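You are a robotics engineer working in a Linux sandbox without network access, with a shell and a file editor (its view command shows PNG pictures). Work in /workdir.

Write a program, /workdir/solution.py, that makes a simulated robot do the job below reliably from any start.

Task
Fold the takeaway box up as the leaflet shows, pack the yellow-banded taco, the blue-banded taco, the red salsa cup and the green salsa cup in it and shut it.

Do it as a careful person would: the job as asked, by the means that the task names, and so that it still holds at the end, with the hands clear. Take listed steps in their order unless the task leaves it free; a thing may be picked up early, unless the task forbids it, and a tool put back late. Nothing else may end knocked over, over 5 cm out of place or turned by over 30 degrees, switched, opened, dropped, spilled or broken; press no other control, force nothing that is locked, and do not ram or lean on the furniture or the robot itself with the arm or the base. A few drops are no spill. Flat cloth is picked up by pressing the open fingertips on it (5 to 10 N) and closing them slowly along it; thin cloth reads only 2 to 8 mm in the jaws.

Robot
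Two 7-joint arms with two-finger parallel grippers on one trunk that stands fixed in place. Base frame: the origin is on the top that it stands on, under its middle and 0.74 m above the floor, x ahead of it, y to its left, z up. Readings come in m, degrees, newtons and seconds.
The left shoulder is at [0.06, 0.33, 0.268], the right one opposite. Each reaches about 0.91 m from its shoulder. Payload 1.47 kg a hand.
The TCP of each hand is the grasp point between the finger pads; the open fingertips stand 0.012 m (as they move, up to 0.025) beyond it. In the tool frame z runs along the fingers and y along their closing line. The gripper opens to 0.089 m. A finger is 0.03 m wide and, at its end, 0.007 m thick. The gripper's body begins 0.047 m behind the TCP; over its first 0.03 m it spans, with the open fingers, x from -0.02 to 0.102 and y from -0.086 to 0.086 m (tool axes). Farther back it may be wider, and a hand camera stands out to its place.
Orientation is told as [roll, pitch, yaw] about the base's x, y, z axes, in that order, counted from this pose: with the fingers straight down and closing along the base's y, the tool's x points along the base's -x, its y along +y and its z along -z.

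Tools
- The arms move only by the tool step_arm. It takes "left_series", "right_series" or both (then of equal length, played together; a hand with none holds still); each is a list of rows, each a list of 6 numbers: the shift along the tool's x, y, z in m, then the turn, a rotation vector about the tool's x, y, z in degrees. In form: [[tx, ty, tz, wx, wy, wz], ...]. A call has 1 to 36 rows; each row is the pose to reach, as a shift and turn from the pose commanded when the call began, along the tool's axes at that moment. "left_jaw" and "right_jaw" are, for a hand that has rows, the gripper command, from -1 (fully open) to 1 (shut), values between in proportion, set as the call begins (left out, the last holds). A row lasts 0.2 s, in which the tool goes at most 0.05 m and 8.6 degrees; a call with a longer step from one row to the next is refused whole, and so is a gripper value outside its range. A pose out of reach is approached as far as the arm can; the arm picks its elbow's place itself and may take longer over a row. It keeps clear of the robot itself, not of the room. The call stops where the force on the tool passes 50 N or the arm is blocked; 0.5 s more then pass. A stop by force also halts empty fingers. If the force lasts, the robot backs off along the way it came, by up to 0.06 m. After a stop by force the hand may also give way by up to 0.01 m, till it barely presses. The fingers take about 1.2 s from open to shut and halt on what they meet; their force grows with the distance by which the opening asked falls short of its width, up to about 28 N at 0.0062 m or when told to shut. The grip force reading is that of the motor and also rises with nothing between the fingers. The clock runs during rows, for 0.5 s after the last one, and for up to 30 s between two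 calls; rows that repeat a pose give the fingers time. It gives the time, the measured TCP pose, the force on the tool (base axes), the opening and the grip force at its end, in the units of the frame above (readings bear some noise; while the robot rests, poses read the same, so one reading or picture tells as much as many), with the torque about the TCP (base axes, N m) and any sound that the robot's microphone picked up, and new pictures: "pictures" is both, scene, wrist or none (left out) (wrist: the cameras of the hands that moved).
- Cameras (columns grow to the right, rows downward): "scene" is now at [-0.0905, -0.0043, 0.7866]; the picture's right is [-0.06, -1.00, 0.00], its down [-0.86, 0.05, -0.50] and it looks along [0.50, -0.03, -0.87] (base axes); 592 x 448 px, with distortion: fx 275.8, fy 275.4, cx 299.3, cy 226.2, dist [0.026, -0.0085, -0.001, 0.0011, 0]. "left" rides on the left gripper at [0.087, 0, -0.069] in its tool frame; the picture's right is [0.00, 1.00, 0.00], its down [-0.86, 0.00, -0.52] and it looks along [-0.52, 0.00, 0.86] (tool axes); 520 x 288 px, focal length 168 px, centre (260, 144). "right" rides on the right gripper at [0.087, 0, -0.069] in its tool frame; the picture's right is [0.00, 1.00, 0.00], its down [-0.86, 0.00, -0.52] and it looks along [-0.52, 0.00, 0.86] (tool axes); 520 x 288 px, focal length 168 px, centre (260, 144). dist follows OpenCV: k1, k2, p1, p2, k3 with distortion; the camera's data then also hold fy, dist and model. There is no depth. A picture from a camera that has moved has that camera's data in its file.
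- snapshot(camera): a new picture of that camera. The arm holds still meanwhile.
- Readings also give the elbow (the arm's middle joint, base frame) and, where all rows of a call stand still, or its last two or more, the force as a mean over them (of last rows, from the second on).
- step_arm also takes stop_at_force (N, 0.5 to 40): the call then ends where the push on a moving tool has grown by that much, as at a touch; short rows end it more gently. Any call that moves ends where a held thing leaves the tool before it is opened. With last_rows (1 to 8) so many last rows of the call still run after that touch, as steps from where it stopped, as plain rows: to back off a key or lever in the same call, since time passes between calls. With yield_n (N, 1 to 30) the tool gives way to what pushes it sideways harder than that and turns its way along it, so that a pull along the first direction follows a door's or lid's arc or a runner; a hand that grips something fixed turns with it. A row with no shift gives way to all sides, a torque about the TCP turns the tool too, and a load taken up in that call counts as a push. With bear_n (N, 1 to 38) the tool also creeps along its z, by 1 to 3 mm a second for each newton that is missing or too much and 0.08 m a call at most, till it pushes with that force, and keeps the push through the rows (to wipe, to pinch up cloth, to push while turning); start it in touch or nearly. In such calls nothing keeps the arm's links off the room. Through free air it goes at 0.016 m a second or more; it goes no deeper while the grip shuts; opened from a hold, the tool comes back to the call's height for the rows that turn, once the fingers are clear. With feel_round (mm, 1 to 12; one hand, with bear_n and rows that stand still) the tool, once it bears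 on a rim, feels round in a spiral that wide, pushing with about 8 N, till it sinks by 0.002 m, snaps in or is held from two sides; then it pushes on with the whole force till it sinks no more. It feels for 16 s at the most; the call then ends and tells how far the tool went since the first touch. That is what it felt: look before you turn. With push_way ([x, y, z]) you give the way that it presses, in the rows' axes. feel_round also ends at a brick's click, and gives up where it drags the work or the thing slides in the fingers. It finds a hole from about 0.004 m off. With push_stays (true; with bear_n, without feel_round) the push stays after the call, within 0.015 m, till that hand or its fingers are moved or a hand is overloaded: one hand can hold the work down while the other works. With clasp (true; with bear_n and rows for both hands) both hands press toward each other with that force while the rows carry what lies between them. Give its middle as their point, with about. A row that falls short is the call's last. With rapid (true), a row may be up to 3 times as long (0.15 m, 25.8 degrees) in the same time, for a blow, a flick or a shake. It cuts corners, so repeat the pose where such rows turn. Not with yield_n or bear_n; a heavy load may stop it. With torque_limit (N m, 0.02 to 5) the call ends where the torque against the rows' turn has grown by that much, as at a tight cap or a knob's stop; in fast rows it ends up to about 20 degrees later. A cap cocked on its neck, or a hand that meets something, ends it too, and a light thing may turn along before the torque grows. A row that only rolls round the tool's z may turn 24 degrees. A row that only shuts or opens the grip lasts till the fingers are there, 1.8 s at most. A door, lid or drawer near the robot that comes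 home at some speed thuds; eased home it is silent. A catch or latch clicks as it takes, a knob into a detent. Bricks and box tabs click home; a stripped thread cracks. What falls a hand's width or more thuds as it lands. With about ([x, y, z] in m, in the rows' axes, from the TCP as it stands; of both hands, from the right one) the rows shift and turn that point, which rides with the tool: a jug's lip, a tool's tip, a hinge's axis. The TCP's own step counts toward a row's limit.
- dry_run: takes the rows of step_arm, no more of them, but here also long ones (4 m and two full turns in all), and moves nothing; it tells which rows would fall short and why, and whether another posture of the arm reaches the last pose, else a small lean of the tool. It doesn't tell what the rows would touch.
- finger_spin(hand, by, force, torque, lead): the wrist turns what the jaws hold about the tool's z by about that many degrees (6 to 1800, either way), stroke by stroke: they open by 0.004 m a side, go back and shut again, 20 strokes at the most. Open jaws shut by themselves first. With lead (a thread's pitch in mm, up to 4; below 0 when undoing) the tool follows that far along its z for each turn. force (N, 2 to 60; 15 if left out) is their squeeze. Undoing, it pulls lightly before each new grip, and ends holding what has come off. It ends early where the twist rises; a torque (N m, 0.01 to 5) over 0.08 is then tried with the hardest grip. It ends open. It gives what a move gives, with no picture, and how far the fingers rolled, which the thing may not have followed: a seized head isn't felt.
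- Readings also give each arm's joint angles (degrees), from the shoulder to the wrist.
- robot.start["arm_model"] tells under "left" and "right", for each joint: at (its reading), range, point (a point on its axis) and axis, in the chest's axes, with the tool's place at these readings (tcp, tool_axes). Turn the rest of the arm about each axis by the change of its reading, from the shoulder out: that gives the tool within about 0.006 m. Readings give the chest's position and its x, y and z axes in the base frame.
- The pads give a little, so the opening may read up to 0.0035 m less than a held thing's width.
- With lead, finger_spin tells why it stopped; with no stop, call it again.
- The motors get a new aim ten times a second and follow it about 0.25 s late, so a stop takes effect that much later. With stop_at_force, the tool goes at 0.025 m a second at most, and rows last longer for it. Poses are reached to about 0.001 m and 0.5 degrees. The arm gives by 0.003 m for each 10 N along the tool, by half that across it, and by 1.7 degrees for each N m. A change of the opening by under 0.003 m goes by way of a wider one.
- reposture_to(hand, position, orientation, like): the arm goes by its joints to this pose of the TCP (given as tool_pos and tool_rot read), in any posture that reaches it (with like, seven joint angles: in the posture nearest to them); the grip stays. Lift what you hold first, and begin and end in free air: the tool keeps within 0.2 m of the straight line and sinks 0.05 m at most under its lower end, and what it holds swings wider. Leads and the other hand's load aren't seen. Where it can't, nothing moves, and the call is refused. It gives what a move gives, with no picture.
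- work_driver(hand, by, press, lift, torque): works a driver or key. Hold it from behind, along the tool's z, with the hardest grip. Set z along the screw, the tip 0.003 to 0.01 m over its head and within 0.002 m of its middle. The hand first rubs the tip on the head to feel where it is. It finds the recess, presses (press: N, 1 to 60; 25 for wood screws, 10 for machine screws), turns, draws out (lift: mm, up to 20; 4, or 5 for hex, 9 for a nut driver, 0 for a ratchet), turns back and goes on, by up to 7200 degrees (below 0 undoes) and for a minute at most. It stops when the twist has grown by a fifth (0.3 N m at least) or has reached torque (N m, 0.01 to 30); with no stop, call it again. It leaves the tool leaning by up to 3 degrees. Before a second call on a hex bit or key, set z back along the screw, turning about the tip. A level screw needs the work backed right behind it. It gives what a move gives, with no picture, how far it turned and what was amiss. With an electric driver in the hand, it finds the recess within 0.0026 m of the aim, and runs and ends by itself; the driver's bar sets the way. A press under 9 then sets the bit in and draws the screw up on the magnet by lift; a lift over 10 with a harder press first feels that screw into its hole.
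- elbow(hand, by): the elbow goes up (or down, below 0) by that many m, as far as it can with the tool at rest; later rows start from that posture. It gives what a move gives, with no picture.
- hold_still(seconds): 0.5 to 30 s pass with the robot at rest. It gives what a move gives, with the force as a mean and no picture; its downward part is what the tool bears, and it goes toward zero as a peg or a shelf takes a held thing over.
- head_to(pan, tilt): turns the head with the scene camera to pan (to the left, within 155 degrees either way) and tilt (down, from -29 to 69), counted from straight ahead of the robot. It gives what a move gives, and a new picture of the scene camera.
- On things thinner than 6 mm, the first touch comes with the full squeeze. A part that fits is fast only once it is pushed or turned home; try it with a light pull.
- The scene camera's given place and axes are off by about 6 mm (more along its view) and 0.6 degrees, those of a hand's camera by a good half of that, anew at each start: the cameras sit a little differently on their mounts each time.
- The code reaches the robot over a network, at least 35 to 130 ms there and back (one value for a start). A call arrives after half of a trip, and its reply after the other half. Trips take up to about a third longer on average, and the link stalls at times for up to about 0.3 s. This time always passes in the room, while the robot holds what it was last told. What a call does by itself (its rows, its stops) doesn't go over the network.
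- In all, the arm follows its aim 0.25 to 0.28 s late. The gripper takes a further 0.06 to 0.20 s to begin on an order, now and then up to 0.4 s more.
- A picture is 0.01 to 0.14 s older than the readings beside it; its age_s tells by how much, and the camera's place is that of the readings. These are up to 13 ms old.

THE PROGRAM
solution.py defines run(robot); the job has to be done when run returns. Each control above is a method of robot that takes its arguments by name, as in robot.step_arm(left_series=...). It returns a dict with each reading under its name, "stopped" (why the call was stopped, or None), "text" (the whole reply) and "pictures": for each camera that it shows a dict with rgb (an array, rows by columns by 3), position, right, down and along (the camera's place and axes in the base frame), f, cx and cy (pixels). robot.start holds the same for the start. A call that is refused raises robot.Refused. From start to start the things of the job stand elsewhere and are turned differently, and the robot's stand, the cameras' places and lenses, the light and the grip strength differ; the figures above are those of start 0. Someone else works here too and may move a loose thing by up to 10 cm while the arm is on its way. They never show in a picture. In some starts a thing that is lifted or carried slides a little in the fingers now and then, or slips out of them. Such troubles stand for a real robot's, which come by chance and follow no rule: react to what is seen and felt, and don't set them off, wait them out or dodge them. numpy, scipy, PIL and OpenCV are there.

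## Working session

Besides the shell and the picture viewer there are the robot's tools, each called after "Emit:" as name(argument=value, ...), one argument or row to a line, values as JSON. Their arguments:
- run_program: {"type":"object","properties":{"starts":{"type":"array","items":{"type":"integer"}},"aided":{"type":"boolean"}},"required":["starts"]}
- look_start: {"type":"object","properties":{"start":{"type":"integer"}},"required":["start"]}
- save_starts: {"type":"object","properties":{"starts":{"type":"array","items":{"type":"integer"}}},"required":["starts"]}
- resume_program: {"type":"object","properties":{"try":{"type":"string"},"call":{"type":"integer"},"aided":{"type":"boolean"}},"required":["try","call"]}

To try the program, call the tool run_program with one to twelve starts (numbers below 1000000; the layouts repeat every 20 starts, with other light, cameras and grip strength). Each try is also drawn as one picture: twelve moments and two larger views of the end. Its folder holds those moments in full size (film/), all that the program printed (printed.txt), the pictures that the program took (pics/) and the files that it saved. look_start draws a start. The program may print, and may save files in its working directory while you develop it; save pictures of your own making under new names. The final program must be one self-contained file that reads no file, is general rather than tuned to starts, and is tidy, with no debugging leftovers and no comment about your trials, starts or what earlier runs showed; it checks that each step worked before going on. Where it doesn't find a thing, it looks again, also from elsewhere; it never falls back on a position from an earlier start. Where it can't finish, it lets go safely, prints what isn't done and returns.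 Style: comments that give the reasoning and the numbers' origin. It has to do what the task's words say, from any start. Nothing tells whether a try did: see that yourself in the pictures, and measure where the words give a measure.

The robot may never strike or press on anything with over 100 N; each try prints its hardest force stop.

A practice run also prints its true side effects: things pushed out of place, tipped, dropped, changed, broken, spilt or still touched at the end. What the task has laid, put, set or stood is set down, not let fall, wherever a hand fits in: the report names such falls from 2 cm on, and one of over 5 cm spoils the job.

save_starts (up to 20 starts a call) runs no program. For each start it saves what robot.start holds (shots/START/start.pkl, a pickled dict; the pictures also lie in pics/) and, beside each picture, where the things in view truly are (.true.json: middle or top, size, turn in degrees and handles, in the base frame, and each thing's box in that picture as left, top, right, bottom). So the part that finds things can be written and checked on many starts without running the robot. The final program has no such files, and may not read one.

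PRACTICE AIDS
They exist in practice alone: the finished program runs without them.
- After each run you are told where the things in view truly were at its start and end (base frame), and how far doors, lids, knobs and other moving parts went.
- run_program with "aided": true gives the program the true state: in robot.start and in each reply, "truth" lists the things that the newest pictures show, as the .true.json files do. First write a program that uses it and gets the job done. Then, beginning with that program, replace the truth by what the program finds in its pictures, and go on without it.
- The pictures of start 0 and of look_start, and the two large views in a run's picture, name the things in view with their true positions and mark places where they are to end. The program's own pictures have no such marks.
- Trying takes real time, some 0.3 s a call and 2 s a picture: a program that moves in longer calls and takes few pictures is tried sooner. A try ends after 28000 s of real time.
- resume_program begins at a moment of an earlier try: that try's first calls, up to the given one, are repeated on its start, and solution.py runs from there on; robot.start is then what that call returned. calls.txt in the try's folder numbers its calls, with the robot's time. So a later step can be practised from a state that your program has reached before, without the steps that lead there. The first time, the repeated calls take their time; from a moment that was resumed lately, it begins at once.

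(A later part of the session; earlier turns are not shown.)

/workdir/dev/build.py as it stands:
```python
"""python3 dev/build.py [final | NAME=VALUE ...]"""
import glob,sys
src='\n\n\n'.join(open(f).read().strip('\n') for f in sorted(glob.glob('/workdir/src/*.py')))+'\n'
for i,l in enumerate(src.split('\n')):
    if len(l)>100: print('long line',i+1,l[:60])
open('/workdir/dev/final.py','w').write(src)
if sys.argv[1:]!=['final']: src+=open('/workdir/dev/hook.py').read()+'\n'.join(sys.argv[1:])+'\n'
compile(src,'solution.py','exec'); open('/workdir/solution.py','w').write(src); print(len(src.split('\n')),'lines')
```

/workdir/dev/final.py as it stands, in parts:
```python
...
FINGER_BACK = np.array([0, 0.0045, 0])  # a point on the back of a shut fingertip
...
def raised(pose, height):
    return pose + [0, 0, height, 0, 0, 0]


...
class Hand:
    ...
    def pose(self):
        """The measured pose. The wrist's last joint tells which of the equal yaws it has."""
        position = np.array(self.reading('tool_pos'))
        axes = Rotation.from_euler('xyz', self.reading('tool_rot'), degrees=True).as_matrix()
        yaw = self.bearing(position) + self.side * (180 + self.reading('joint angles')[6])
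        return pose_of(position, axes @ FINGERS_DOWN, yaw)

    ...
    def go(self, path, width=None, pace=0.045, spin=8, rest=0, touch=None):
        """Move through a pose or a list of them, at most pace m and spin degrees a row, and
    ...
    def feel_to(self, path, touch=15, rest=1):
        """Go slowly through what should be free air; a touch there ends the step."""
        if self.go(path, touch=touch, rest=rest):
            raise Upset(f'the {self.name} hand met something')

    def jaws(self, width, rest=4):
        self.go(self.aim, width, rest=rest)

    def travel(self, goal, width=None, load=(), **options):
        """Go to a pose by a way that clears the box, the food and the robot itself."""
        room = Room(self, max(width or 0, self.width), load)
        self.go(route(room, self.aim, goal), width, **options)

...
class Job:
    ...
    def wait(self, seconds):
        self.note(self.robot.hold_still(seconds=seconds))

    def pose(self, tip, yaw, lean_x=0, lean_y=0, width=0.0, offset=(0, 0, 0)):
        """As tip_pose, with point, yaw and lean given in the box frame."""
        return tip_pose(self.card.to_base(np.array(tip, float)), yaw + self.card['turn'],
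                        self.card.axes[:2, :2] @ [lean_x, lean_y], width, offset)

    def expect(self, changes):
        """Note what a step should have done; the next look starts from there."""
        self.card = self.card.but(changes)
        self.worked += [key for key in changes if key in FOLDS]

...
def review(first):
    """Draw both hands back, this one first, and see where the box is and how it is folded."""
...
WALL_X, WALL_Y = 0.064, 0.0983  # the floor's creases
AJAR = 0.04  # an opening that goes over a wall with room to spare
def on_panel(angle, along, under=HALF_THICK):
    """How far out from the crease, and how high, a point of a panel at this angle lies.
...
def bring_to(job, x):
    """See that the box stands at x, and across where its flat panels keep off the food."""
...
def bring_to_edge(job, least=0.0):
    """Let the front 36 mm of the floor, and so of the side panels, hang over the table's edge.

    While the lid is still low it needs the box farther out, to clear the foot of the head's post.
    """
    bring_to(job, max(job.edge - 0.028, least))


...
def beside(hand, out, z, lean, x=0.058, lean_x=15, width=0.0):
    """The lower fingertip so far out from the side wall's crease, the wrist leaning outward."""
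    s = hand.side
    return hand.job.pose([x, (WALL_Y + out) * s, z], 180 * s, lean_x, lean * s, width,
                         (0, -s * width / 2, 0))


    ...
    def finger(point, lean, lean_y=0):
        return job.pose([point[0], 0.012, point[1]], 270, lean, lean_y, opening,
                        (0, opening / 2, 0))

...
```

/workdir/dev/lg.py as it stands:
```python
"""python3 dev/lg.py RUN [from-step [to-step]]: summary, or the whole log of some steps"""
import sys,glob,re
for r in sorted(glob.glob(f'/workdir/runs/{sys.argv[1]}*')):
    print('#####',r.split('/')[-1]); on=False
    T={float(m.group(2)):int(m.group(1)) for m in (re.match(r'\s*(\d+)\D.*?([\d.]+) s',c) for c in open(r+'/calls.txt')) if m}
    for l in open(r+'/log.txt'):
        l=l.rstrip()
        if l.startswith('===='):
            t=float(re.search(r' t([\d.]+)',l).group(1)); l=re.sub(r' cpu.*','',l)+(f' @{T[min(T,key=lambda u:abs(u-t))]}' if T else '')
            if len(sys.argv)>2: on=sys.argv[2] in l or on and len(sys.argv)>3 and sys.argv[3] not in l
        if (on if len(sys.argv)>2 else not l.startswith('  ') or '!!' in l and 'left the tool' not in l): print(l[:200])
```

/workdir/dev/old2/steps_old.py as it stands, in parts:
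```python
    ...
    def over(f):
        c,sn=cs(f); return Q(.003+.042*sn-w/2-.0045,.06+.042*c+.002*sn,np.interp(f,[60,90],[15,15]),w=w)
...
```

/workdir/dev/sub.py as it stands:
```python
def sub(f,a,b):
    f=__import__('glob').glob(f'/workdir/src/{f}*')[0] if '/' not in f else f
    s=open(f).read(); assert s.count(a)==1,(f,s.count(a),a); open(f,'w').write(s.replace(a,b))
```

```bash
cd /workdir; python3 dev/lg.py 072_start17 "shut the lid" | cut -c1-150; python3 dev/lg.py 072_start17 "pack the yellow" "make room" | grep -v stand_by | cut -c1-130
```

```text
##### 072_start17
==== shut the lid t1010.9 @497
  stand_by:3T t1014 R[61,-230,181] e[-1,0,1] F[0,0,0] w89.0 g0
  shut:37T t1018 L[-87,12,241] e[-1,1,-1] F[-1,0,0] w62.0 g0
  shut:39 t1021 L[-67,12,197] e[1,1,0] F[0,0,0] w62.0 g0
  shut:42 t1022 L[-46,11,190] e[1,0,0] F[-1,0,1] w62.0 g0
  shut:42 t1024 L[-21,12,180] e[0,0,0] F[-1,0,1] w62.0 g0
  shut:42 t1026 L[-3,12,168] e[0,0,0] F[-1,0,2] w62.0 g0
  shut:42 t1027 L[10,12,153] e[0,0,0] F[0,0,1] w62.0 g0
  shut:44T t1036 R[-95,-19,32] e[-1,0,0] F[0,0,-1] w50.0 g0
  shut:45 t1037 R[-81,-12,24] e[0,0,0] F[0,0,0] w50.0 g0
  shut:46 t1038 R[-81,-12,24] e[-1,0,0] F[0,-1,0] w50.0 g0
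  shut:51 t1040 L[17,11,121] e[1,0,0] F[2,0,3] w62.3 g2
  shut:51 t1041 L[17,13,106] e[1,0,1] F[2,-1,3] w62.3 g2
  shut:51 t1042 L[17,13,93] e[1,1,0] F[3,1,2] w62.3 g2
  shut:53 t1044 L[19,12,87] e[2,0,1] F[3,2,4] w63.4 g3
  shut:53 t1045 L[21,12,80] e[2,0,2] F[3,1,5] w63.8 g3
  shut:53 t1046 L[22,12,73] e[0,0,1] F[0,-1,4] w63.9 g4
  shut:55 t1049 L[31,12,70] e[0,0,2] F[-1,1,7] w65.0 g8
   !! step_arm ['stopped in row 7 (left hand): the held thing left the tool; the commanded pose is now the measured one']
  shut:56 t1051 R[-77,-11,24] e[1,1,0] F[0,0,0] w50.0 g0
  shut:56 t1052 L[46,12,61] e[1,0,0] F[-1,0,0] w62.1 g0
  shut:56 t1052 L[46,12,61] e[1,0,0] F[-1,0,0] w62.1 g0
  shut:57 t1054 L[46,12,58] e[1,0,2] F[0,1,5] w62.2 g1
  shut:59 t1072 L[57,12,149] e[1,-1,1] F[0,0,-1] w61.9 g0
  shut:60 t1073 R[-96,-30,86] e[-1,0,0] F[-1,-1,-1] w50.0 g0
  stand_by:3T t1075 L[58,148,173] e[1,0,1] F[0,0,0] w61.9 g0
  stand_by:6J t1078 L[59,150,180] e[0,0,0] F[0,0,0] w88.8 g0
  stand_by:3T t1086 R[59,-147,170] e[0,0,0] F[0,1,0] w50.0 g0
  stand_by:3T t1086 R[59,-147,170] e[0,0,0] F[0,1,0] w50.0 g0
  stand_by:6J t1090 R[61,-150,180] e[0,0,0] F[0,0,0] w89.1 g0
REVIEW t1089.6 at[0.339,0.079,-1] err[0.8,0.9,-0.2] fit0.98 front=89 back=93 lid=86/91 tuck=86 LO=90 LR=89 LI=91 LFE=90 LBE=90 LW=94 RO=90 RR=89/83 RI
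FOOD yelIN[-3,-61,17]y-1t0 bluIN[-3,-20,17]y-1t0 redIN[-26,42,18]y83t0 greIN[25,43,18]y51t0
PRINT The box is folded, packed and shut.
END cpu114 real1137
##### 072_start17
==== pack the yellow-banded taco t649.8 @300
  carry:9T t656 L[65,30,90] e[1,0,0] F[0,0,0] w40.5 g0
  pinch:2F t660 L[64,31,30] e[0,1,0] F[0,0,0] w40.5 g0
  pinch:3J t663 L[64,31,29] e[0,1,-1] F[0,0,0] w3.1 g25
  carry:16 t665 L[64,30,29] e[0,0,-1] F[0,0,2] w3.1 g26
  carry:17J t667 L[64,30,30] e[0,0,-1] F[0,0,0] w39.9 g0
  carry:18 t668 L[64,30,99] e[-1,0,-2] F[0,0,0] w39.9 g0
REVIEW t675.2 at[0.344,0.079,-0] err[0.8,0.6,-0.1] fit0.97 front=90 back=85 LO=90 LR=89 LI=91 LFE=90 LBE=90 RO=90 RR=89/83 RI=91/9
FOOD yel[2,2]y-1 blu[0,-2]y1 red[1,0] gre[2,0]
  go_over:17 t682 R[-69,-283,100] e[-1,1,0] F[0,0,0] w62.5 g0
SIGHT yel [1.0,0.0,0.0]
  close_in:24 t684 R[-70,-285,45] e[-1,1,0] F[0,0,0] w62.5 g0
SIGHT yel [1.0,0.0,0.0]
  close_in:21 t685 R[-68,-286,45] e[0,1,0] F[1,-1,0] w62.5 g0
  close_in:22F t687 R[-68,-287,11] e[-1,0,0] F[0,-1,0] w62.5 g0
  squeeze:10J t689 R[-69,-287,7] e[-1,0,0] F[0,0,0] w38.1 g2
  squeeze:21J t690 R[-69,-287,8] e[-1,0,0] F[0,0,0] w48.2 g0
  squeeze:10J t692 R[-69,-287,7] e[-1,0,0] F[0,0,0] w38.1 g4
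  squeeze:21J t694 R[-69,-287,8] e[-1,0,0] F[0,0,0] w47.9 g0
  squeeze:10J t696 R[-69,-287,7] e[-1,0,0] F[0,0,0] w38.1 g5
  squeeze:15 t698 R[-69,-286,19] e[0,1,0] F[0,0,-1] w38.1 g5
  pack:18 t698 R[-69,-287,37] e[-1,0,0] F[1,0,-1] w38.1 g5
  pack:22T t706 R[-6,-41,90] e[0,-1,0] F[0,0,-1] w38.1 g6
  set_down:2F t710 R[-7,-39,25] e[-1,0,0] F[-1,-1,0] w38.1 g5
   !! step_arm ["stopped in row 2 (right hand): the force on the tool changed by as much as was asked; the commanded pose now lies
  set_down:3 t712 R[-7,-39,10] e[0,0,0] F[0,0,1] w38.1 g5
  set_down:5J t714 R[-6,-40,11] e[0,0,0] F[0,0,0] w45.9 g0
  set_down:6 t715 R[-5,-40,101] e[1,-1,0] F[0,1,0] w45.9 g0
  pack:33J t718 R[-4,-39,112] e[0,0,0] F[0,0,0] w88.9 g0
SIGHT yel [-0.0,-0.0,-1.0]
REVIEW t723.1 at[0.344,0.078,-0] err[0.8,0.5,-0.1] fit0.97 front=89 back=85 LO=90 LR=89 LI=91 LFE=90 LBE=90 RO=90 RR=89/83 RI=91/9
FOOD yelIN[-6,-39,17]y0t0 blu[0,-2]y1 red[0,0] gre[1,0]
==== pack the blue-banded taco t723.1 @344
  go_over:17 t729 R[-19,-419,100] e[0,-1,0] F[0,-1,0] w62.8 g0
SIGHT blu [0.0,2.0,0.0]
  close_in:24 t731 R[-19,-416,46] e[-1,-1,1] F[0,0,0] w62.8 g0
SIGHT blu [2.0,0.0,0.0]
  close_in:21 t732 R[-17,-415,45] e[0,-1,0] F[1,0,1] w62.8 g0
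  close_in:22F t734 R[-16,-415,9] e[0,-1,0] F[0,-1,0] w62.8 g0
  squeeze:10J t736 R[-17,-415,6] e[0,-1,0] F[0,0,0] w38.4 g2
  squeeze:21J t737 R[-17,-415,7] e[0,-1,0] F[0,0,0] w48.4 g0
  squeeze:10J t739 R[-17,-415,6] e[0,-1,0] F[0,0,0] w38.3 g4
  squeeze:21J t740 R[-17,-415,7] e[0,-1,0] F[0,0,0] w47.9 g0
  squeeze:10J t742 R[-17,-415,6] e[0,-1,0] F[0,0,0] w37.9 g6
  squeeze:15 t744 R[-16,-415,17] e[0,-1,-1] F[0,0,-1] w37.9 g5
  pack:18 t745 R[-17,-415,36] e[0,0,0] F[0,0,0] w37.9 g5
  pack:22T t754 R[-5,13,89] e[0,0,0] F[0,0,-1] w37.9 g5
  set_down:2F t758 R[-6,13,25] e[0,-1,-1] F[0,0,-1] w37.9 g5
  set_down:3 t759 R[-6,13,9] e[0,0,-1] F[0,0,-1] w37.9 g6
  set_down:5J t761 R[-6,13,10] e[0,0,-1] F[0,0,0] w45.9 g0
  set_down:6 t762 R[-6,13,100] e[0,0,-1] F[-1,1,0] w45.9 g0
  pack:33J t764 R[-4,14,111] e[0,0,-1] F[0,0,0] w88.4 g0
SIGHT blu [1.0,1.0,0.0]
REVIEW t768.7 at[0.344,0.079,-0] err[0.8,0.5,-0.1] fit0.97 front=89 back=85 LO=90 LR=89 LI=91 LFE=90 LBE=90 RO=90 RR=89/83 RI=91/9
FOOD yelIN[-7,-45,17]y0t0 bluIN[-7,12,17]y0t0 red[0,0] gre[1,0]
```

```bash
cd /workdir; python3 - <<'EOF'
import sys; sys.path.insert(0,'dev')
from sub import sub
sub('60','''def bring_to_edge(job, least=0.0):
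    """Let the front 36 mm of the floor, and so of the side panels, hang over the table's edge.

    While the lid is still low it needs the box farther out, to clear the foot of the head's post.
    """
    bring_to(job, max(job.edge - 0.028, least))


def crease_back(job):
    """Hold the back wall down and tilt the floor up by its handle.

    When the floor is down again, back wall and lid stand 20 degrees off the table.
    """
    bring_to_edge(job, 0.372)
''','''def bring_to_edge(job):
    """Let the front 36 mm of the floor, and so of the side panels, hang over the table's edge."""
    bring_to(job, job.edge - 0.028)


def behind_lid(hand, out, z, y=0.116, lean=0):
    """The back of a fingertip so far out from the back wall's crease; by default on the wing."""
    s = hand.side
    return hand.job.pose([-WALL_X - out, y * s, z], 265 * s, lean,
                         -s * np.interp(out, [0.086, 0.136], [0, 4]), offset=FINGER_BACK * s)


def under_wing(hand, angle, away=0.0):
    """An upright finger that reaches 25 to 37 mm below the wing's far edge, which rides on it."""
    out, z = on_panel(angle, 0.17)
    return behind_lid(hand, out + 0.0085 + away, z - np.interp(angle, [45, 70], [0.037, 0.025]))


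def sweep_lid(hand):
    """Get a finger behind the raised lid's wing, and sweep lid and back wall upright."""
    first = np.clip(hand.job.card['back'] - 3, 18, 70)
    hand.travel(raised(under_wing(hand, first, 0.021), 0.053), 0)
    hand.feel_to(under_wing(hand, first, 0.016))
    hand.go([under_wing(hand, a) for a in np.linspace(first, 90, 13)], rest=1)


def crease_back(job):
    """Hold the back wall down and tilt the floor up by its handle; then sweep the lid up.

    The tilt leaves the lid 20 degrees off the table, enough for a finger. At that angle it
    weighs as much as the rest and the blank might rock back on it, so the handle is held till
    the sweep has made it about 40 degrees.
    """
    bring_to(job, max(job.edge - 0.028, 0.372))  # the rising lid has to pass the head's post
''')
sub('60','''    hand.go([at(a) for a in (12, 6, 0)], rest=1)
    hand.jaws(AJAR, 3)
    hand.go(at(0, 0.1))
    job.expect({'back': 21})
    review(hand)
''','''    hand.go([at(a) for a in (12, 6, 0)], rest=1)
    job.expect({'back': 21})
    sweep_lid(holder)
    job.wait(3)
    holder.go([under_wing(holder, a) for a in range(80, 29, -10)]
              + [under_wing(holder, 30, 0.016), raised(under_wing(holder, 30, 0.021), 0.05)])
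    job.expect({'back': 40})
    hand.jaws(AJAR, 3)
    hand.go(at(0, 0.1))
    review(hand)
''')
sub('60','''    bring_to_edge(job, 0.362)
    holder, s = hand.other, hand.side
    edge = job.edge - job.card['x']
    x = min(0.058, edge + 0.03)  # half a finger and 15 mm beyond the table's edge

    def arc(angle):
        return beside(hand, *on_panel(angle, 0.044, 0.005) + [0.0615, 0], 50, x)

    def hold(z):
        return job.pose([min(edge - 0.031, -0.003), 0.112 * s, z], -180 * s, 0, -30 * s,
                        offset=FINGER_BACK * s)
''','''    bring_to_edge(job)
    holder, s = hand.other, hand.side

    def arc(angle):
        return beside(hand, *on_panel(angle, 0.044, 0.005) + [0.0615, 0], 50)

    def hold(z):
        return job.pose([-0.003, 0.112 * s, z], -180 * s, 0, -30 * s, offset=FINGER_BACK * s)
''')
sub('60','[beside(hand, 0.15, -0.02, 50, x), beside(hand, 0.105, -0.02, 50, x)]','[beside(hand, 0.15, -0.02, 50), beside(hand, 0.105, -0.02, 50)]')
sub('60','''    """Get a finger behind the lid's wing, sweep the lid up and press the back wall over.

    The other hand holds the box by the raised edge of its side panel.
    """
    hand = job.right if job.card['y'] > -0.005 else job.left
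    holder, s = hand.other, hand.side

    def at(out, z, y=0.116, lean=0):
        return job.pose([-WALL_X - out, y * s, z], 265 * s, lean,
                        -s * np.interp(out, [0.086, 0.136], [0, 4]), offset=FINGER_BACK * s)
''','''    """Sweep the lid up and press the back wall over, with the box held by a side panel."""
    bring_to_edge(job)
    hand = job.right if job.card['y'] > -0.005 else job.left
    holder, s, at = hand.other, hand.side, partial(behind_lid, hand)
''')
sub('60','''    hand.travel(at(0.191, 0.07), 0)
    holder.travel''','''    holder.travel''')
sub('60','''    hand.feel_to(at(0.186, 0.018))
    # The finger stands upright and reaches 25 to 37 mm below the wing's edge, which rides on it.
    hand.go([at(*on_panel(a, 0.17) + [0.0085, -np.interp(a, [45, 70], [0.037, 0.025])])
             for a in range(18, 91, 6)], rest=1)
    # From there it slides down to the back wall itself, lest the lid's crease give instead.
''','''    sweep_lid(hand)
    # The finger slides down to the back wall itself, lest the lid's crease give instead.
''')
EOF
python3 dev/build.py
```

```text
1960 lines
```

Emit:
run_program(
  starts=[0,2,5,6,7,8,9,10,11,12,14,19],
  aided=true,
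)

```text
start 0: the program ran to its end; ended at 1104 s after 526 calls; force stops 0; side effects: none; picture: runs/073_start0/film.png
truly, at the start (base frame, m): takeaway box middle [0.277, 0.038, 0.002], turned 80.0 degrees; yellow-banded taco middle [0.093, -0.197, 0.014], turned 5.0 degrees; takeaway box inside top [0.273, 0.039, 0.003], turned 80.0 degrees; blue-banded taco middle [0.212, -0.279, 0.014], turned 111.0 degrees; red salsa cup middle [0.233, 0.344, 0.015], turned 48.0 degrees; green salsa cup middle [0.306, 0.318, 0.015], turned -81.0 degrees; takeaway box right inner wall middle [0.31, 0.227, 0.002], turned to 0.0 degrees (shut 90.0, open 0.0); takeaway box right wall top middle [0.305, 0.196, 0.002], turned to 0.0 degrees (shut 90.0, open 0.0); takeaway box left front ear middle [0.345, -0.099, 0.002], turned to -0.0 degrees (shut 90.0, open 0.0); takeaway box front wall middle [0.368, 0.022, 0.002], turned to 0.0 degrees (shut 90.0, open 0.0); takeaway box right front ear middle [0.389, 0.144, 0.002], turned to -0.0 degrees (shut 90.0, open 0.0); takeaway box right outer wall middle [0.299, 0.164, 0.002], turned to 0.0 degrees (shut 90.0, open 0.0); takeaway box right back ear middle [0.208, 0.176, 0.002], turned to 0.0 degrees (shut 90.0, open 0.0); takeaway box left outer wall middle [0.254, -0.087, 0.002], turned to 0.0 degrees (shut 90.0, open 0.0); takeaway box left wall top middle [0.248, -0.119, 0.002], turned to 0.0 degrees (shut 90.0, open 0.0); takeaway box left inner wall middle [0.243, -0.15, 0.002], turned to 0.0 degrees (shut 90.0, open 0.0)
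truly, at the end (base frame, m): takeaway box right wall top middle [0.333, 0.098, 0.06], turned to 87.2 degrees (shut 90.0, open 0.0); takeaway box left wall top middle [0.333, -0.092, 0.06], turned to 81.6 degrees (shut 90.0, open 0.0); takeaway box right lid wing middle [0.334, 0.089, 0.036], turned to 93.5 degrees (shut 90.0, open 0.0); takeaway box right outer wall middle [0.333, 0.102, 0.031], turned to 89.5 degrees (shut 90.0, open 0.0); takeaway box right inner wall middle [0.333, 0.095, 0.031], turned to 92.1 degrees (shut 90.0, open 0.0); takeaway box left outer wall middle [0.333, -0.095, 0.031], turned to 89.6 degrees (shut 90.0, open 0.0); takeaway box left lid wing middle [0.333, -0.082, 0.036], turned to 94.8 degrees (shut 90.0, open 0.0); takeaway box left inner wall middle [0.333, -0.088, 0.032], turned to 97.6 degrees (shut 90.0, open 0.0); takeaway box lid middle [0.333, 0.003, 0.057], turned to 90.8 degrees (shut 90.0, open 0.0); takeaway box front wall middle [0.398, 0.003, 0.03], turned to 88.8 degrees (shut 90.0, open 0.0); takeaway box back wall middle [0.27, 0.003, 0.031], turned to 91.3 degrees (shut 90.0, open 0.0)
truly, parts that move: takeaway box right inner wall turns from 90 (shut) to 0 (open) degrees: 0 at the start, 0 to 108.9 on the way, 92.1 at the end; takeaway box right wall top turns from 90 (shut) to 0 (open) degrees: 0 at the start, 0 to 98 on the way, 87.2 at the end; takeaway box left front ear turns from 90 (shut) to 0 (open) degrees: -0 at the start, -60.7 to 153.6 on the way, 89.6 at the end; takeaway box front wall turns from 90 (shut) to 0 (open) degrees: 0 at the start, 0 to 155.4 on the way, 88.8 at the end; takeaway box right front ear turns from 90 (shut) to 0 (open) degrees: -0 at the start, -60.7 to 151.2 on the way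, 89.6 at the end; takeaway box right outer wall turns from 90 (shut) to 0 (open) degrees: 0 at the start, -0.1 to 90.4 on the way, 89.5 at the end; takeaway box right back ear turns from 90 (shut) to 0 (open) degrees: 0 at the start, -27.8 to 143.7 on the way, 89.5 at the end; takeaway box left outer wall turns from 90 (shut) to 0 (open) degrees: 0 at the start, 0 to 90.2 on the way, 89.6 at the end
The box is folded, packed and shut.

start 2: the program ran to its end; ended at 1149 s after 539 calls; force stops 0; side effects: none; picture: runs/073_start2/film.png
truly, at the start (base frame, m): takeaway box middle [0.255, -0.086, 0.002], turned 79.0 degrees; yellow-banded taco middle [0.343, -0.319, 0.014], turned -39.0 degrees; takeaway box inside top [0.251, -0.085, 0.003], turned 79.0 degrees; blue-banded taco middle [0.219, -0.377, 0.014], turned -79.0 degrees; red salsa cup middle [0.098, 0.193, 0.015], turned -146.0 degrees; green salsa cup middle [0.19, 0.233, 0.015], turned 37.0 degrees; takeaway box right front ear middle [0.368, 0.019, 0.002], turned to -0.0 degrees (shut 90.0, open 0.0); takeaway box left front ear middle [0.322, -0.224, 0.002], turned to -0.0 degrees (shut 90.0, open 0.0); takeaway box right wall top middle [0.285, 0.071, 0.002], turned to 0.0 degrees (shut 90.0, open 0.0); takeaway box right outer wall middle [0.279, 0.04, 0.002], turned to 0.0 degrees (shut 90.0, open 0.0); takeaway box right inner wall middle [0.291, 0.103, 0.002], turned to 0.0 degrees (shut 90.0, open 0.0); takeaway box front wall middle [0.346, -0.103, 0.002], turned to 0.0 degrees (shut 90.0, open 0.0); takeaway box left inner wall middle [0.219, -0.274, 0.002], turned to 0.0 degrees (shut 90.0, open 0.0); takeaway box right back ear middle [0.188, 0.053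, 0.002], turned to 0.0 degrees (shut 90.0, open 0.0); takeaway box left wall top middle [0.225, -0.243, 0.002], turned to 0.0 degrees (shut 90.0, open 0.0); takeaway box left outer wall middle [0.231, -0.211, 0.002], turned to 0.0 degrees (shut 90.0, open 0.0)
truly, at the end (base frame, m): takeaway box right wall top middle [0.336, 0.097, 0.06], turned to 83.7 degrees (shut 90.0, open 0.0); takeaway box left wall top middle [0.335, -0.093, 0.06], turned to 86.5 degrees (shut 90.0, open 0.0); takeaway box right outer wall middle [0.336, 0.1, 0.031], turned to 89.6 degrees (shut 90.0, open 0.0); takeaway box left lid wing middle [0.336, -0.084, 0.036], turned to 94.1 degrees (shut 90.0, open 0.0); takeaway box left outer wall middle [0.335, -0.097, 0.031], turned to 89.5 degrees (shut 90.0, open 0.0); takeaway box right inner wall middle [0.336, 0.093, 0.032], turned to 95.5 degrees (shut 90.0, open 0.0); takeaway box left inner wall middle [0.335, -0.09, 0.031], turned to 92.8 degrees (shut 90.0, open 0.0); takeaway box lid middle [0.335, 0.002, 0.057], turned to 90.8 degrees (shut 90.0, open 0.0); takeaway box front wall middle [0.4, 0.001, 0.03], turned to 89.0 degrees (shut 90.0, open 0.0); takeaway box back wall middle [0.272, 0.002, 0.031], turned to 91.3 degrees (shut 90.0, open 0.0)
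truly, parts that move: takeaway box right front ear turns from 90 (shut) to 0 (open) degrees: -0 at the start, -51.6 to 151.3 on the way, 89.6 at the end; takeaway box left front ear turns from 90 (shut) to 0 (open) degrees: -0 at the start, -51.6 to 149.5 on the way, 89.6 at the end; takeaway box right wall top turns from 90 (shut) to 0 (open) degrees: 0 at the start, 0 to 98.3 on the way, 83.7 at the end; takeaway box right outer wall turns from 90 (shut) to 0 (open) degrees: 0 at the start, -0.1 to 90.3 on the way, 89.6 at the end; takeaway box right inner wall turns from 90 (shut) to 0 (open) degrees: 0 at the start, 0 to 109.6 on the way, 95.5 at the end; takeaway box front wall turns from 90 (shut) to 0 (open) degrees: 0 at the start, 0 to 152.7 on the way, 89 at the end; takeaway box left inner wall turns from 90 (shut) to 0 (open) degrees: 0 at the start, 0 to 110.2 on the way, 92.8 at the end; takeaway box right back ear turns from 90 (shut) to 0 (open) degrees: 0 at the start, -25 to 144.6 on the way, 89.5 at the end
The box is folded, packed and shut.

start 5: the program ran to its end; ended at 953 s after 473 calls; force stops 0; side effects: none; picture: runs/073_start5/film.png
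truly, at the start (base frame, m): takeaway box middle [0.25, 0.051, 0.002], turned 86.0 degrees; yellow-banded taco middle [0.077, -0.144, 0.014], turned 110.0 degrees; takeaway box inside top [0.246, 0.051, 0.003], turned 86.0 degrees; blue-banded taco middle [0.208, -0.247, 0.014], turned -72.0 degrees; red salsa cup middle [0.276, 0.365, 0.015], turned 160.0 degrees; green salsa cup middle [0.314, 0.476, 0.015], turned 38.0 degrees; takeaway box left front ear middle [0.333, -0.079, 0.002], turned to -0.0 degrees (shut 90.0, open 0.0); takeaway box front wall middle [0.343, 0.044, 0.002], turned to 0.0 degrees (shut 90.0, open 0.0); takeaway box left outer wall middle [0.241, -0.076, 0.002], turned to 0.0 degrees (shut 90.0, open 0.0); takeaway box right inner wall middle [0.264, 0.242, 0.002], turned to 0.0 degrees (shut 90.0, open 0.0); takeaway box right front ear middle [0.351, 0.167, 0.002], turned to -0.0 degrees (shut 90.0, open 0.0); takeaway box left wall top middle [0.238, -0.108, 0.002], turned to 0.0 degrees (shut 90.0, open 0.0); takeaway box right wall top middle [0.262, 0.21, 0.002], turned to 0.0 degrees (shut 90.0, open 0.0); takeaway box left inner wall middle [0.236, -0.14, 0.002], turned to 0.0 degrees (shut 90.0, open 0.0); takeaway box right outer wall middle [0.26, 0.178, 0.002], turned to 0.0 degrees (shut 90.0, open 0.0); takeaway box left back ear middle [0.15, -0.065, 0.002], turned to 0.0 degrees (shut 90.0, open 0.0)
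truly, at the end (base frame, m): takeaway box middle [0.341, 0.031, 0.002], turned 90.0 degrees; yellow-banded taco middle [0.336, -0.028, 0.017], turned -1.0 degrees; takeaway box inside top [0.337, 0.031, 0.003], turned 90.0 degrees; blue-banded taco middle [0.333, 0.011, 0.017], turned 179.0 degrees; red salsa cup middle [0.31, 0.073, 0.018], turned 159.0 degrees; green salsa cup middle [0.314, 0.476, 0.015], turned 38.0 degrees; takeaway box left wall top middle [0.34, -0.064, 0.06], turned to 85.1 degrees (shut 90.0, open 0.0); takeaway box left lid wing middle [0.269, -0.077, 0.123], turned to 1.2 degrees (shut 90.0, open 0.0); takeaway box right wall top middle [0.341, 0.126, 0.06], turned to 87.6 degrees (shut 90.0, open 0.0); takeaway box right lid wing middle [0.269, 0.139, 0.123], turned to 0.0 degrees (shut 90.0, open 0.0); takeaway box left outer wall middle [0.34, -0.068, 0.031], turned to 89.5 degrees (shut 90.0, open 0.0); takeaway box right outer wall middle [0.341, 0.129, 0.031], turned to 89.5 degrees (shut 90.0, open 0.0); takeaway box left inner wall middle [0.34, -0.061, 0.032], turned to 94.1 degrees (shut 90.0, open 0.0); takeaway box right inner wall middle [0.341, 0.122, 0.031], turned to 91.6 degrees (shut 90.0, open 0.0); takeaway box tuck flap middle [0.264, 0.031, 0.209], turned to -0.0 degrees (shut 90.0, open 0.0); takeaway box lid middle [0.269, 0.031, 0.122], turned to 0.5 degrees (shut 90.0, open 0.0)
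truly, parts that move: takeaway box left front ear turns from 90 (shut) to 0 (open) degrees: -0 at the start, -51.7 to 150.7 on the way, 89.6 at the end; takeaway box front wall turns from 90 (shut) to 0 (open) degrees: 0 at the start, 0 to 152.7 on the way, 91 at the end; takeaway box left outer wall turns from 90 (shut) to 0 (open) degrees: 0 at the start, 0 to 90.4 on the way, 89.5 at the end; takeaway box right inner wall turns from 90 (shut) to 0 (open) degrees: 0 at the start, 0 to 110.1 on the way, 91.6 at the end; takeaway box right front ear turns from 90 (shut) to 0 (open) degrees: -0 at the start, -51.7 to 149.8 on the way, 89.6 at the end; takeaway box left wall top turns from 90 (shut) to 0 (open) degrees: 0 at the start, 0 to 98.2 on the way, 85.1 at the end; takeaway box right wall top turns from 90 (shut) to 0 (open) degrees: 0 at the start, 0 to 98.1 on the way, 87.6 at the end; takeaway box left inner wall turns from 90 (shut) to 0 (open) degrees: 0 at the start, 0 to 109.8 on the way, 94.1 at the end
While trying to pack the green salsa cup: the green salsa cup is gone.
While trying to pack the green salsa cup: the green salsa cup is gone.
While trying to pack the green salsa cup: the green salsa cup is gone.
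While trying to pack the green salsa cup: the green salsa cup is gone.
Stopped, as four tries to pack the green salsa cup have failed. Not done: pack the green salsa cup; fold the left wing in; fold the right wing in; crease the flap; shut the lid.

start 6: the program ran to its end; ended at 669 s after 307 calls; force stops 0; side effects: none; picture: runs/073_start6/film.png
truly, at the start (base frame, m): takeaway box middle [0.182, -0.067, 0.002], turned 120.0 degrees; yellow-banded taco middle [0.23, -0.381, 0.014], turned -167.0 degrees; takeaway box inside top [0.178, -0.069, 0.003], turned 120.0 degrees; blue-banded taco middle [0.112, -0.494, 0.014], turned -22.0 degrees; red salsa cup middle [0.284, 0.193, 0.015], turned 54.0 degrees; green salsa cup middle [0.2, 0.218, 0.015], turned 139.0 degrees; takeaway box left front ear middle [0.323, -0.128, 0.002], turned to -0.0 degrees (shut 90.0, open 0.0); takeaway box front wall middle [0.262, -0.02, 0.002], turned to 0.0 degrees (shut 90.0, open 0.0); takeaway box left outer wall middle [0.246, -0.177, 0.002], turned to 0.0 degrees (shut 90.0, open 0.0); takeaway box left wall top middle [0.262, -0.205, 0.002], turned to 0.0 degrees (shut 90.0, open 0.0); takeaway box left inner wall middle [0.278, -0.233, 0.002], turned to 0.0 degrees (shut 90.0, open 0.0); takeaway box right front ear middle [0.199, 0.086, 0.002], turned to -0.0 degrees (shut 90.0, open 0.0)
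truly, at the end (base frame, m): takeaway box middle [0.332, -0.079, 0.002], turned 90.0 degrees; yellow-banded taco middle [0.23, -0.381, 0.014], turned -167.0 degrees; takeaway box inside top [0.328, -0.079, 0.003], turned 90.0 degrees; blue-banded taco middle [0.112, -0.494, 0.014], turned -22.0 degrees; red salsa cup middle [0.284, 0.193, 0.015], turned 54.0 degrees; green salsa cup middle [0.2, 0.218, 0.015], turned 139.0 degrees; takeaway box right lid wing middle [0.252, 0.03, 0.123], turned to 1.2 degrees (shut 90.0, open 0.0); takeaway box left lid wing middle [0.249, -0.186, 0.122], turned to 0.1 degrees (shut 90.0, open 0.0); takeaway box right front ear middle [0.374, 0.017, 0.034], turned to 87.3 degrees (shut 90.0, open 0.0); takeaway box left front ear middle [0.372, -0.175, 0.034], turned to 87.5 degrees (shut 90.0, open 0.0); takeaway box right inner wall middle [0.333, 0.1, 0.029], turned to 1.0 degrees (shut 90.0, open 0.0); takeaway box left inner wall middle [0.33, -0.257, 0.029], turned to 1.2 degrees (shut 90.0, open 0.0); takeaway box right back ear middle [0.292, 0.019, 0.033], turned to 85.4 degrees (shut 90.0, open 0.0); takeaway box right wall top middle [0.333, 0.08, 0.004], turned to 50.0 degrees (shut 90.0, open 0.0); takeaway box left back ear middle [0.291, -0.177, 0.033], turned to 83.0 degrees (shut 90.0, open 0.0); takeaway box left wall top middle [0.33, -0.237, 0.005], turned to 49.4 degrees (shut 90.0, open 0.0)
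truly, parts that move: takeaway box left front ear turns from 90 (shut) to 0 (open) degrees: -0 at the start, -62.8 to 149.8 on the way, 87.5 at the end; takeaway box front wall turns from 90 (shut) to 0 (open) degrees: 0 at the start, 0 to 156 on the way, 78.8 at the end; takeaway box left outer wall turns from 90 (shut) to 0 (open) degrees: 0 at the start, -0.2 to 0.6 on the way, 0.3 at the end; takeaway box left wall top turns from 90 (shut) to 0 (open) degrees: 0 at the start, 0 to 93 on the way, 49.4 at the end; takeaway box left inner wall turns from 90 (shut) to 0 (open) degrees: 0 at the start, 0 to 10.4 on the way, 1.2 at the end; takeaway box right front ear turns from 90 (shut) to 0 (open) degrees: -0 at the start, -62.8 to 150 on the way, 87.3 at the end; takeaway box right inner wall turns from 90 (shut) to 0 (open) degrees: 0 at the start, 0 to 10.4 on the way, 1 at the end; takeaway box right wall top turns from 90 (shut) to 0 (open) degrees: 0 at the start, 0 to 95.1 on the way, 50 at the end
While trying to lock the right side: the right hand cannot reach its place.
While trying to lock the right side: the right hand cannot reach its place.
While trying to lock the right side: the right hand cannot reach its place.
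While trying to lock the right side: the right hand cannot reach its place.
Stopped, as four tries to lock the right side have failed. Not done: lock the right side; lock the left side; pack the yellow-banded taco; pack the blue-banded taco; make room for the cups; pack the red salsa cup; pack the green salsa cup; fold the left wing in; fold the right wing in; crease the flap; shut the lid.

start 7: the program ran to its end; ended at 1135 s after 543 calls; force stops 0; side effects: none; picture: runs/073_start7/film.png
truly, at the start (base frame, m): takeaway box middle [0.276, 0.055, 0.002], turned 64.0 degrees; yellow-banded taco middle [0.079, -0.192, 0.014], turned 58.0 degrees; takeaway box inside top [0.272, 0.056, 0.003], turned 64.0 degrees; blue-banded taco middle [0.269, -0.307, 0.014], turned -139.0 degrees; red salsa cup middle [0.346, 0.324, 0.015], turned 79.0 degrees; green salsa cup middle [0.202, 0.375, 0.015], turned -73.0 degrees; takeaway box left front ear middle [0.305, -0.096, 0.002], turned to -0.0 degrees (shut 90.0, open 0.0); takeaway box front wall middle [0.359, 0.014, 0.002], turned to 0.0 degrees (shut 90.0, open 0.0); takeaway box right inner wall middle [0.359, 0.227, 0.002], turned to 0.0 degrees (shut 90.0, open 0.0); takeaway box right wall top middle [0.345, 0.199, 0.002], turned to 0.0 degrees (shut 90.0, open 0.0); takeaway box right outer wall middle [0.331, 0.169, 0.002], turned to 0.0 degrees (shut 90.0, open 0.0); takeaway box left outer wall middle [0.22, -0.06, 0.002], turned to 0.0 degrees (shut 90.0, open 0.0); takeaway box right back ear middle [0.247, 0.206, 0.002], turned to 0.0 degrees (shut 90.0, open 0.0); takeaway box left wall top middle [0.206, -0.089, 0.002], turned to 0.0 degrees (shut 90.0, open 0.0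); takeaway box left inner wall middle [0.192, -0.118, 0.002], turned to 0.0 degrees (shut 90.0, open 0.0); takeaway box right front ear middle [0.412, 0.126, 0.002], turned to -0.0 degrees (shut 90.0, open 0.0)
truly, at the end (base frame, m): takeaway box left wall top middle [0.334, -0.079, 0.06], turned to 81.4 degrees (shut 90.0, open 0.0); takeaway box right wall top middle [0.333, 0.111, 0.06], turned to 87.8 degrees (shut 90.0, open 0.0); takeaway box left outer wall middle [0.334, -0.083, 0.031], turned to 89.6 degrees (shut 90.0, open 0.0); takeaway box left inner wall middle [0.334, -0.075, 0.032], turned to 97.8 degrees (shut 90.0, open 0.0); takeaway box right lid wing middle [0.334, 0.102, 0.036], turned to 93.8 degrees (shut 90.0, open 0.0); takeaway box right outer wall middle [0.333, 0.115, 0.031], turned to 89.5 degrees (shut 90.0, open 0.0); takeaway box right inner wall middle [0.333, 0.107, 0.031], turned to 91.4 degrees (shut 90.0, open 0.0); takeaway box lid middle [0.333, 0.016, 0.057], turned to 90.8 degrees (shut 90.0, open 0.0); takeaway box front wall middle [0.398, 0.016, 0.03], turned to 89.0 degrees (shut 90.0, open 0.0); takeaway box back wall middle [0.27, 0.016, 0.031], turned to 91.3 degrees (shut 90.0, open 0.0)
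truly, parts that move: takeaway box left front ear turns from 90 (shut) to 0 (open) degrees: -0 at the start, -51.9 to 151.8 on the way, 89.6 at the end; takeaway box front wall turns from 90 (shut) to 0 (open) degrees: 0 at the start, 0 to 152.8 on the way, 89 at the end; takeaway box right inner wall turns from 90 (shut) to 0 (open) degrees: 0 at the start, 0 to 109.3 on the way, 91.4 at the end; takeaway box right wall top turns from 90 (shut) to 0 (open) degrees: 0 at the start, 0 to 98.3 on the way, 87.8 at the end; takeaway box right outer wall turns from 90 (shut) to 0 (open) degrees: 0 at the start, -0.1 to 90.4 on the way, 89.5 at the end; takeaway box left outer wall turns from 90 (shut) to 0 (open) degrees: 0 at the start, 0 to 90.1 on the way, 89.6 at the end; takeaway box right back ear turns from 90 (shut) to 0 (open) degrees: 0 at the start, -27 to 144.1 on the way, 89.5 at the end; takeaway box left wall top turns from 90 (shut) to 0 (open) degrees: 0 at the start, 0 to 98.2 on the way, 81.4 at the end
The box is folded, packed and shut.

start 8: the program ran to its end; ended at 1113 s after 529 calls; force stops 0; side effects: none; picture: runs/073_start8/film.png
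truly, at the start (base frame, m): takeaway box middle [0.259, 0.098, 0.002], turned 115.0 degrees; yellow-banded taco middle [0.043, -0.164, 0.014], turned 147.0 degrees; takeaway box inside top [0.255, 0.097, 0.003], turned 115.0 degrees; blue-banded taco middle [0.303, -0.311, 0.014], turned -159.0 degrees; red salsa cup middle [0.329, 0.368, 0.015], turned 52.0 degrees; takeaway box left front ear middle [0.394, 0.025, 0.002], turned to -0.0 degrees (shut 90.0, open 0.0); takeaway box left inner wall middle [0.339, -0.075, 0.002], turned to 0.0 degrees (shut 90.0, open 0.0); takeaway box left wall top middle [0.326, -0.047, 0.002], turned to 0.0 degrees (shut 90.0, open 0.0); takeaway box left outer wall middle [0.312, -0.017, 0.002], turned to 0.0 degrees (shut 90.0, open 0.0); takeaway box front wall middle [0.343, 0.137, 0.002], turned to 0.0 degrees (shut 90.0, open 0.0); takeaway box left back ear middle [0.227, -0.052, 0.002], turned to 0.0 degrees (shut 90.0, open 0.0); takeaway box right front ear middle [0.29, 0.249, 0.002], turned to -0.0 degrees (shut 90.0, open 0.0); takeaway box back wall middle [0.174, 0.059, 0.002], turned to -0.0 degrees (shut 90.0, open 0.0); takeaway box left lid wing middle [0.135, -0.078, 0.002], turned to 0.0 degrees (shut 90.0, open 0.0); takeaway box right inner wall middle [0.178, 0.272, 0.002], turned to 0.0 degrees (shut 90.0, open 0.0); takeaway box right wall top middle [0.191, 0.243, 0.002], turned to 0.0 degrees (shut 90.0, open 0.0)
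truly, at the end (base frame, m): takeaway box left wall top middle [0.342, -0.1, 0.06], turned to 86.7 degrees (shut 90.0, open 0.0); takeaway box right wall top middle [0.346, 0.091, 0.059], turned to 92.2 degrees (shut 90.0, open 0.0); takeaway box left lid wing middle [0.343, -0.09, 0.036], turned to 93.6 degrees (shut 90.0, open 0.0); takeaway box right outer wall middle [0.346, 0.094, 0.031], turned to 89.5 degrees (shut 90.0, open 0.0); takeaway box right lid wing middle [0.346, 0.081, 0.036], turned to 94.6 degrees (shut 90.0, open 0.0); takeaway box left outer wall middle [0.342, -0.103, 0.031], turned to 89.5 degrees (shut 90.0, open 0.0); takeaway box left inner wall middle [0.342, -0.096, 0.031], turned to 92.6 degrees (shut 90.0, open 0.0); takeaway box right inner wall middle [0.346, 0.087, 0.031], turned to 87.0 degrees (shut 90.0, open 0.0); takeaway box lid middle [0.344, -0.005, 0.057], turned to 90.8 degrees (shut 90.0, open 0.0); takeaway box front wall middle [0.409, -0.006, 0.03], turned to 88.8 degrees (shut 90.0, open 0.0); takeaway box back wall middle [0.281, -0.003, 0.031], turned to 91.3 degrees (shut 90.0, open 0.0)
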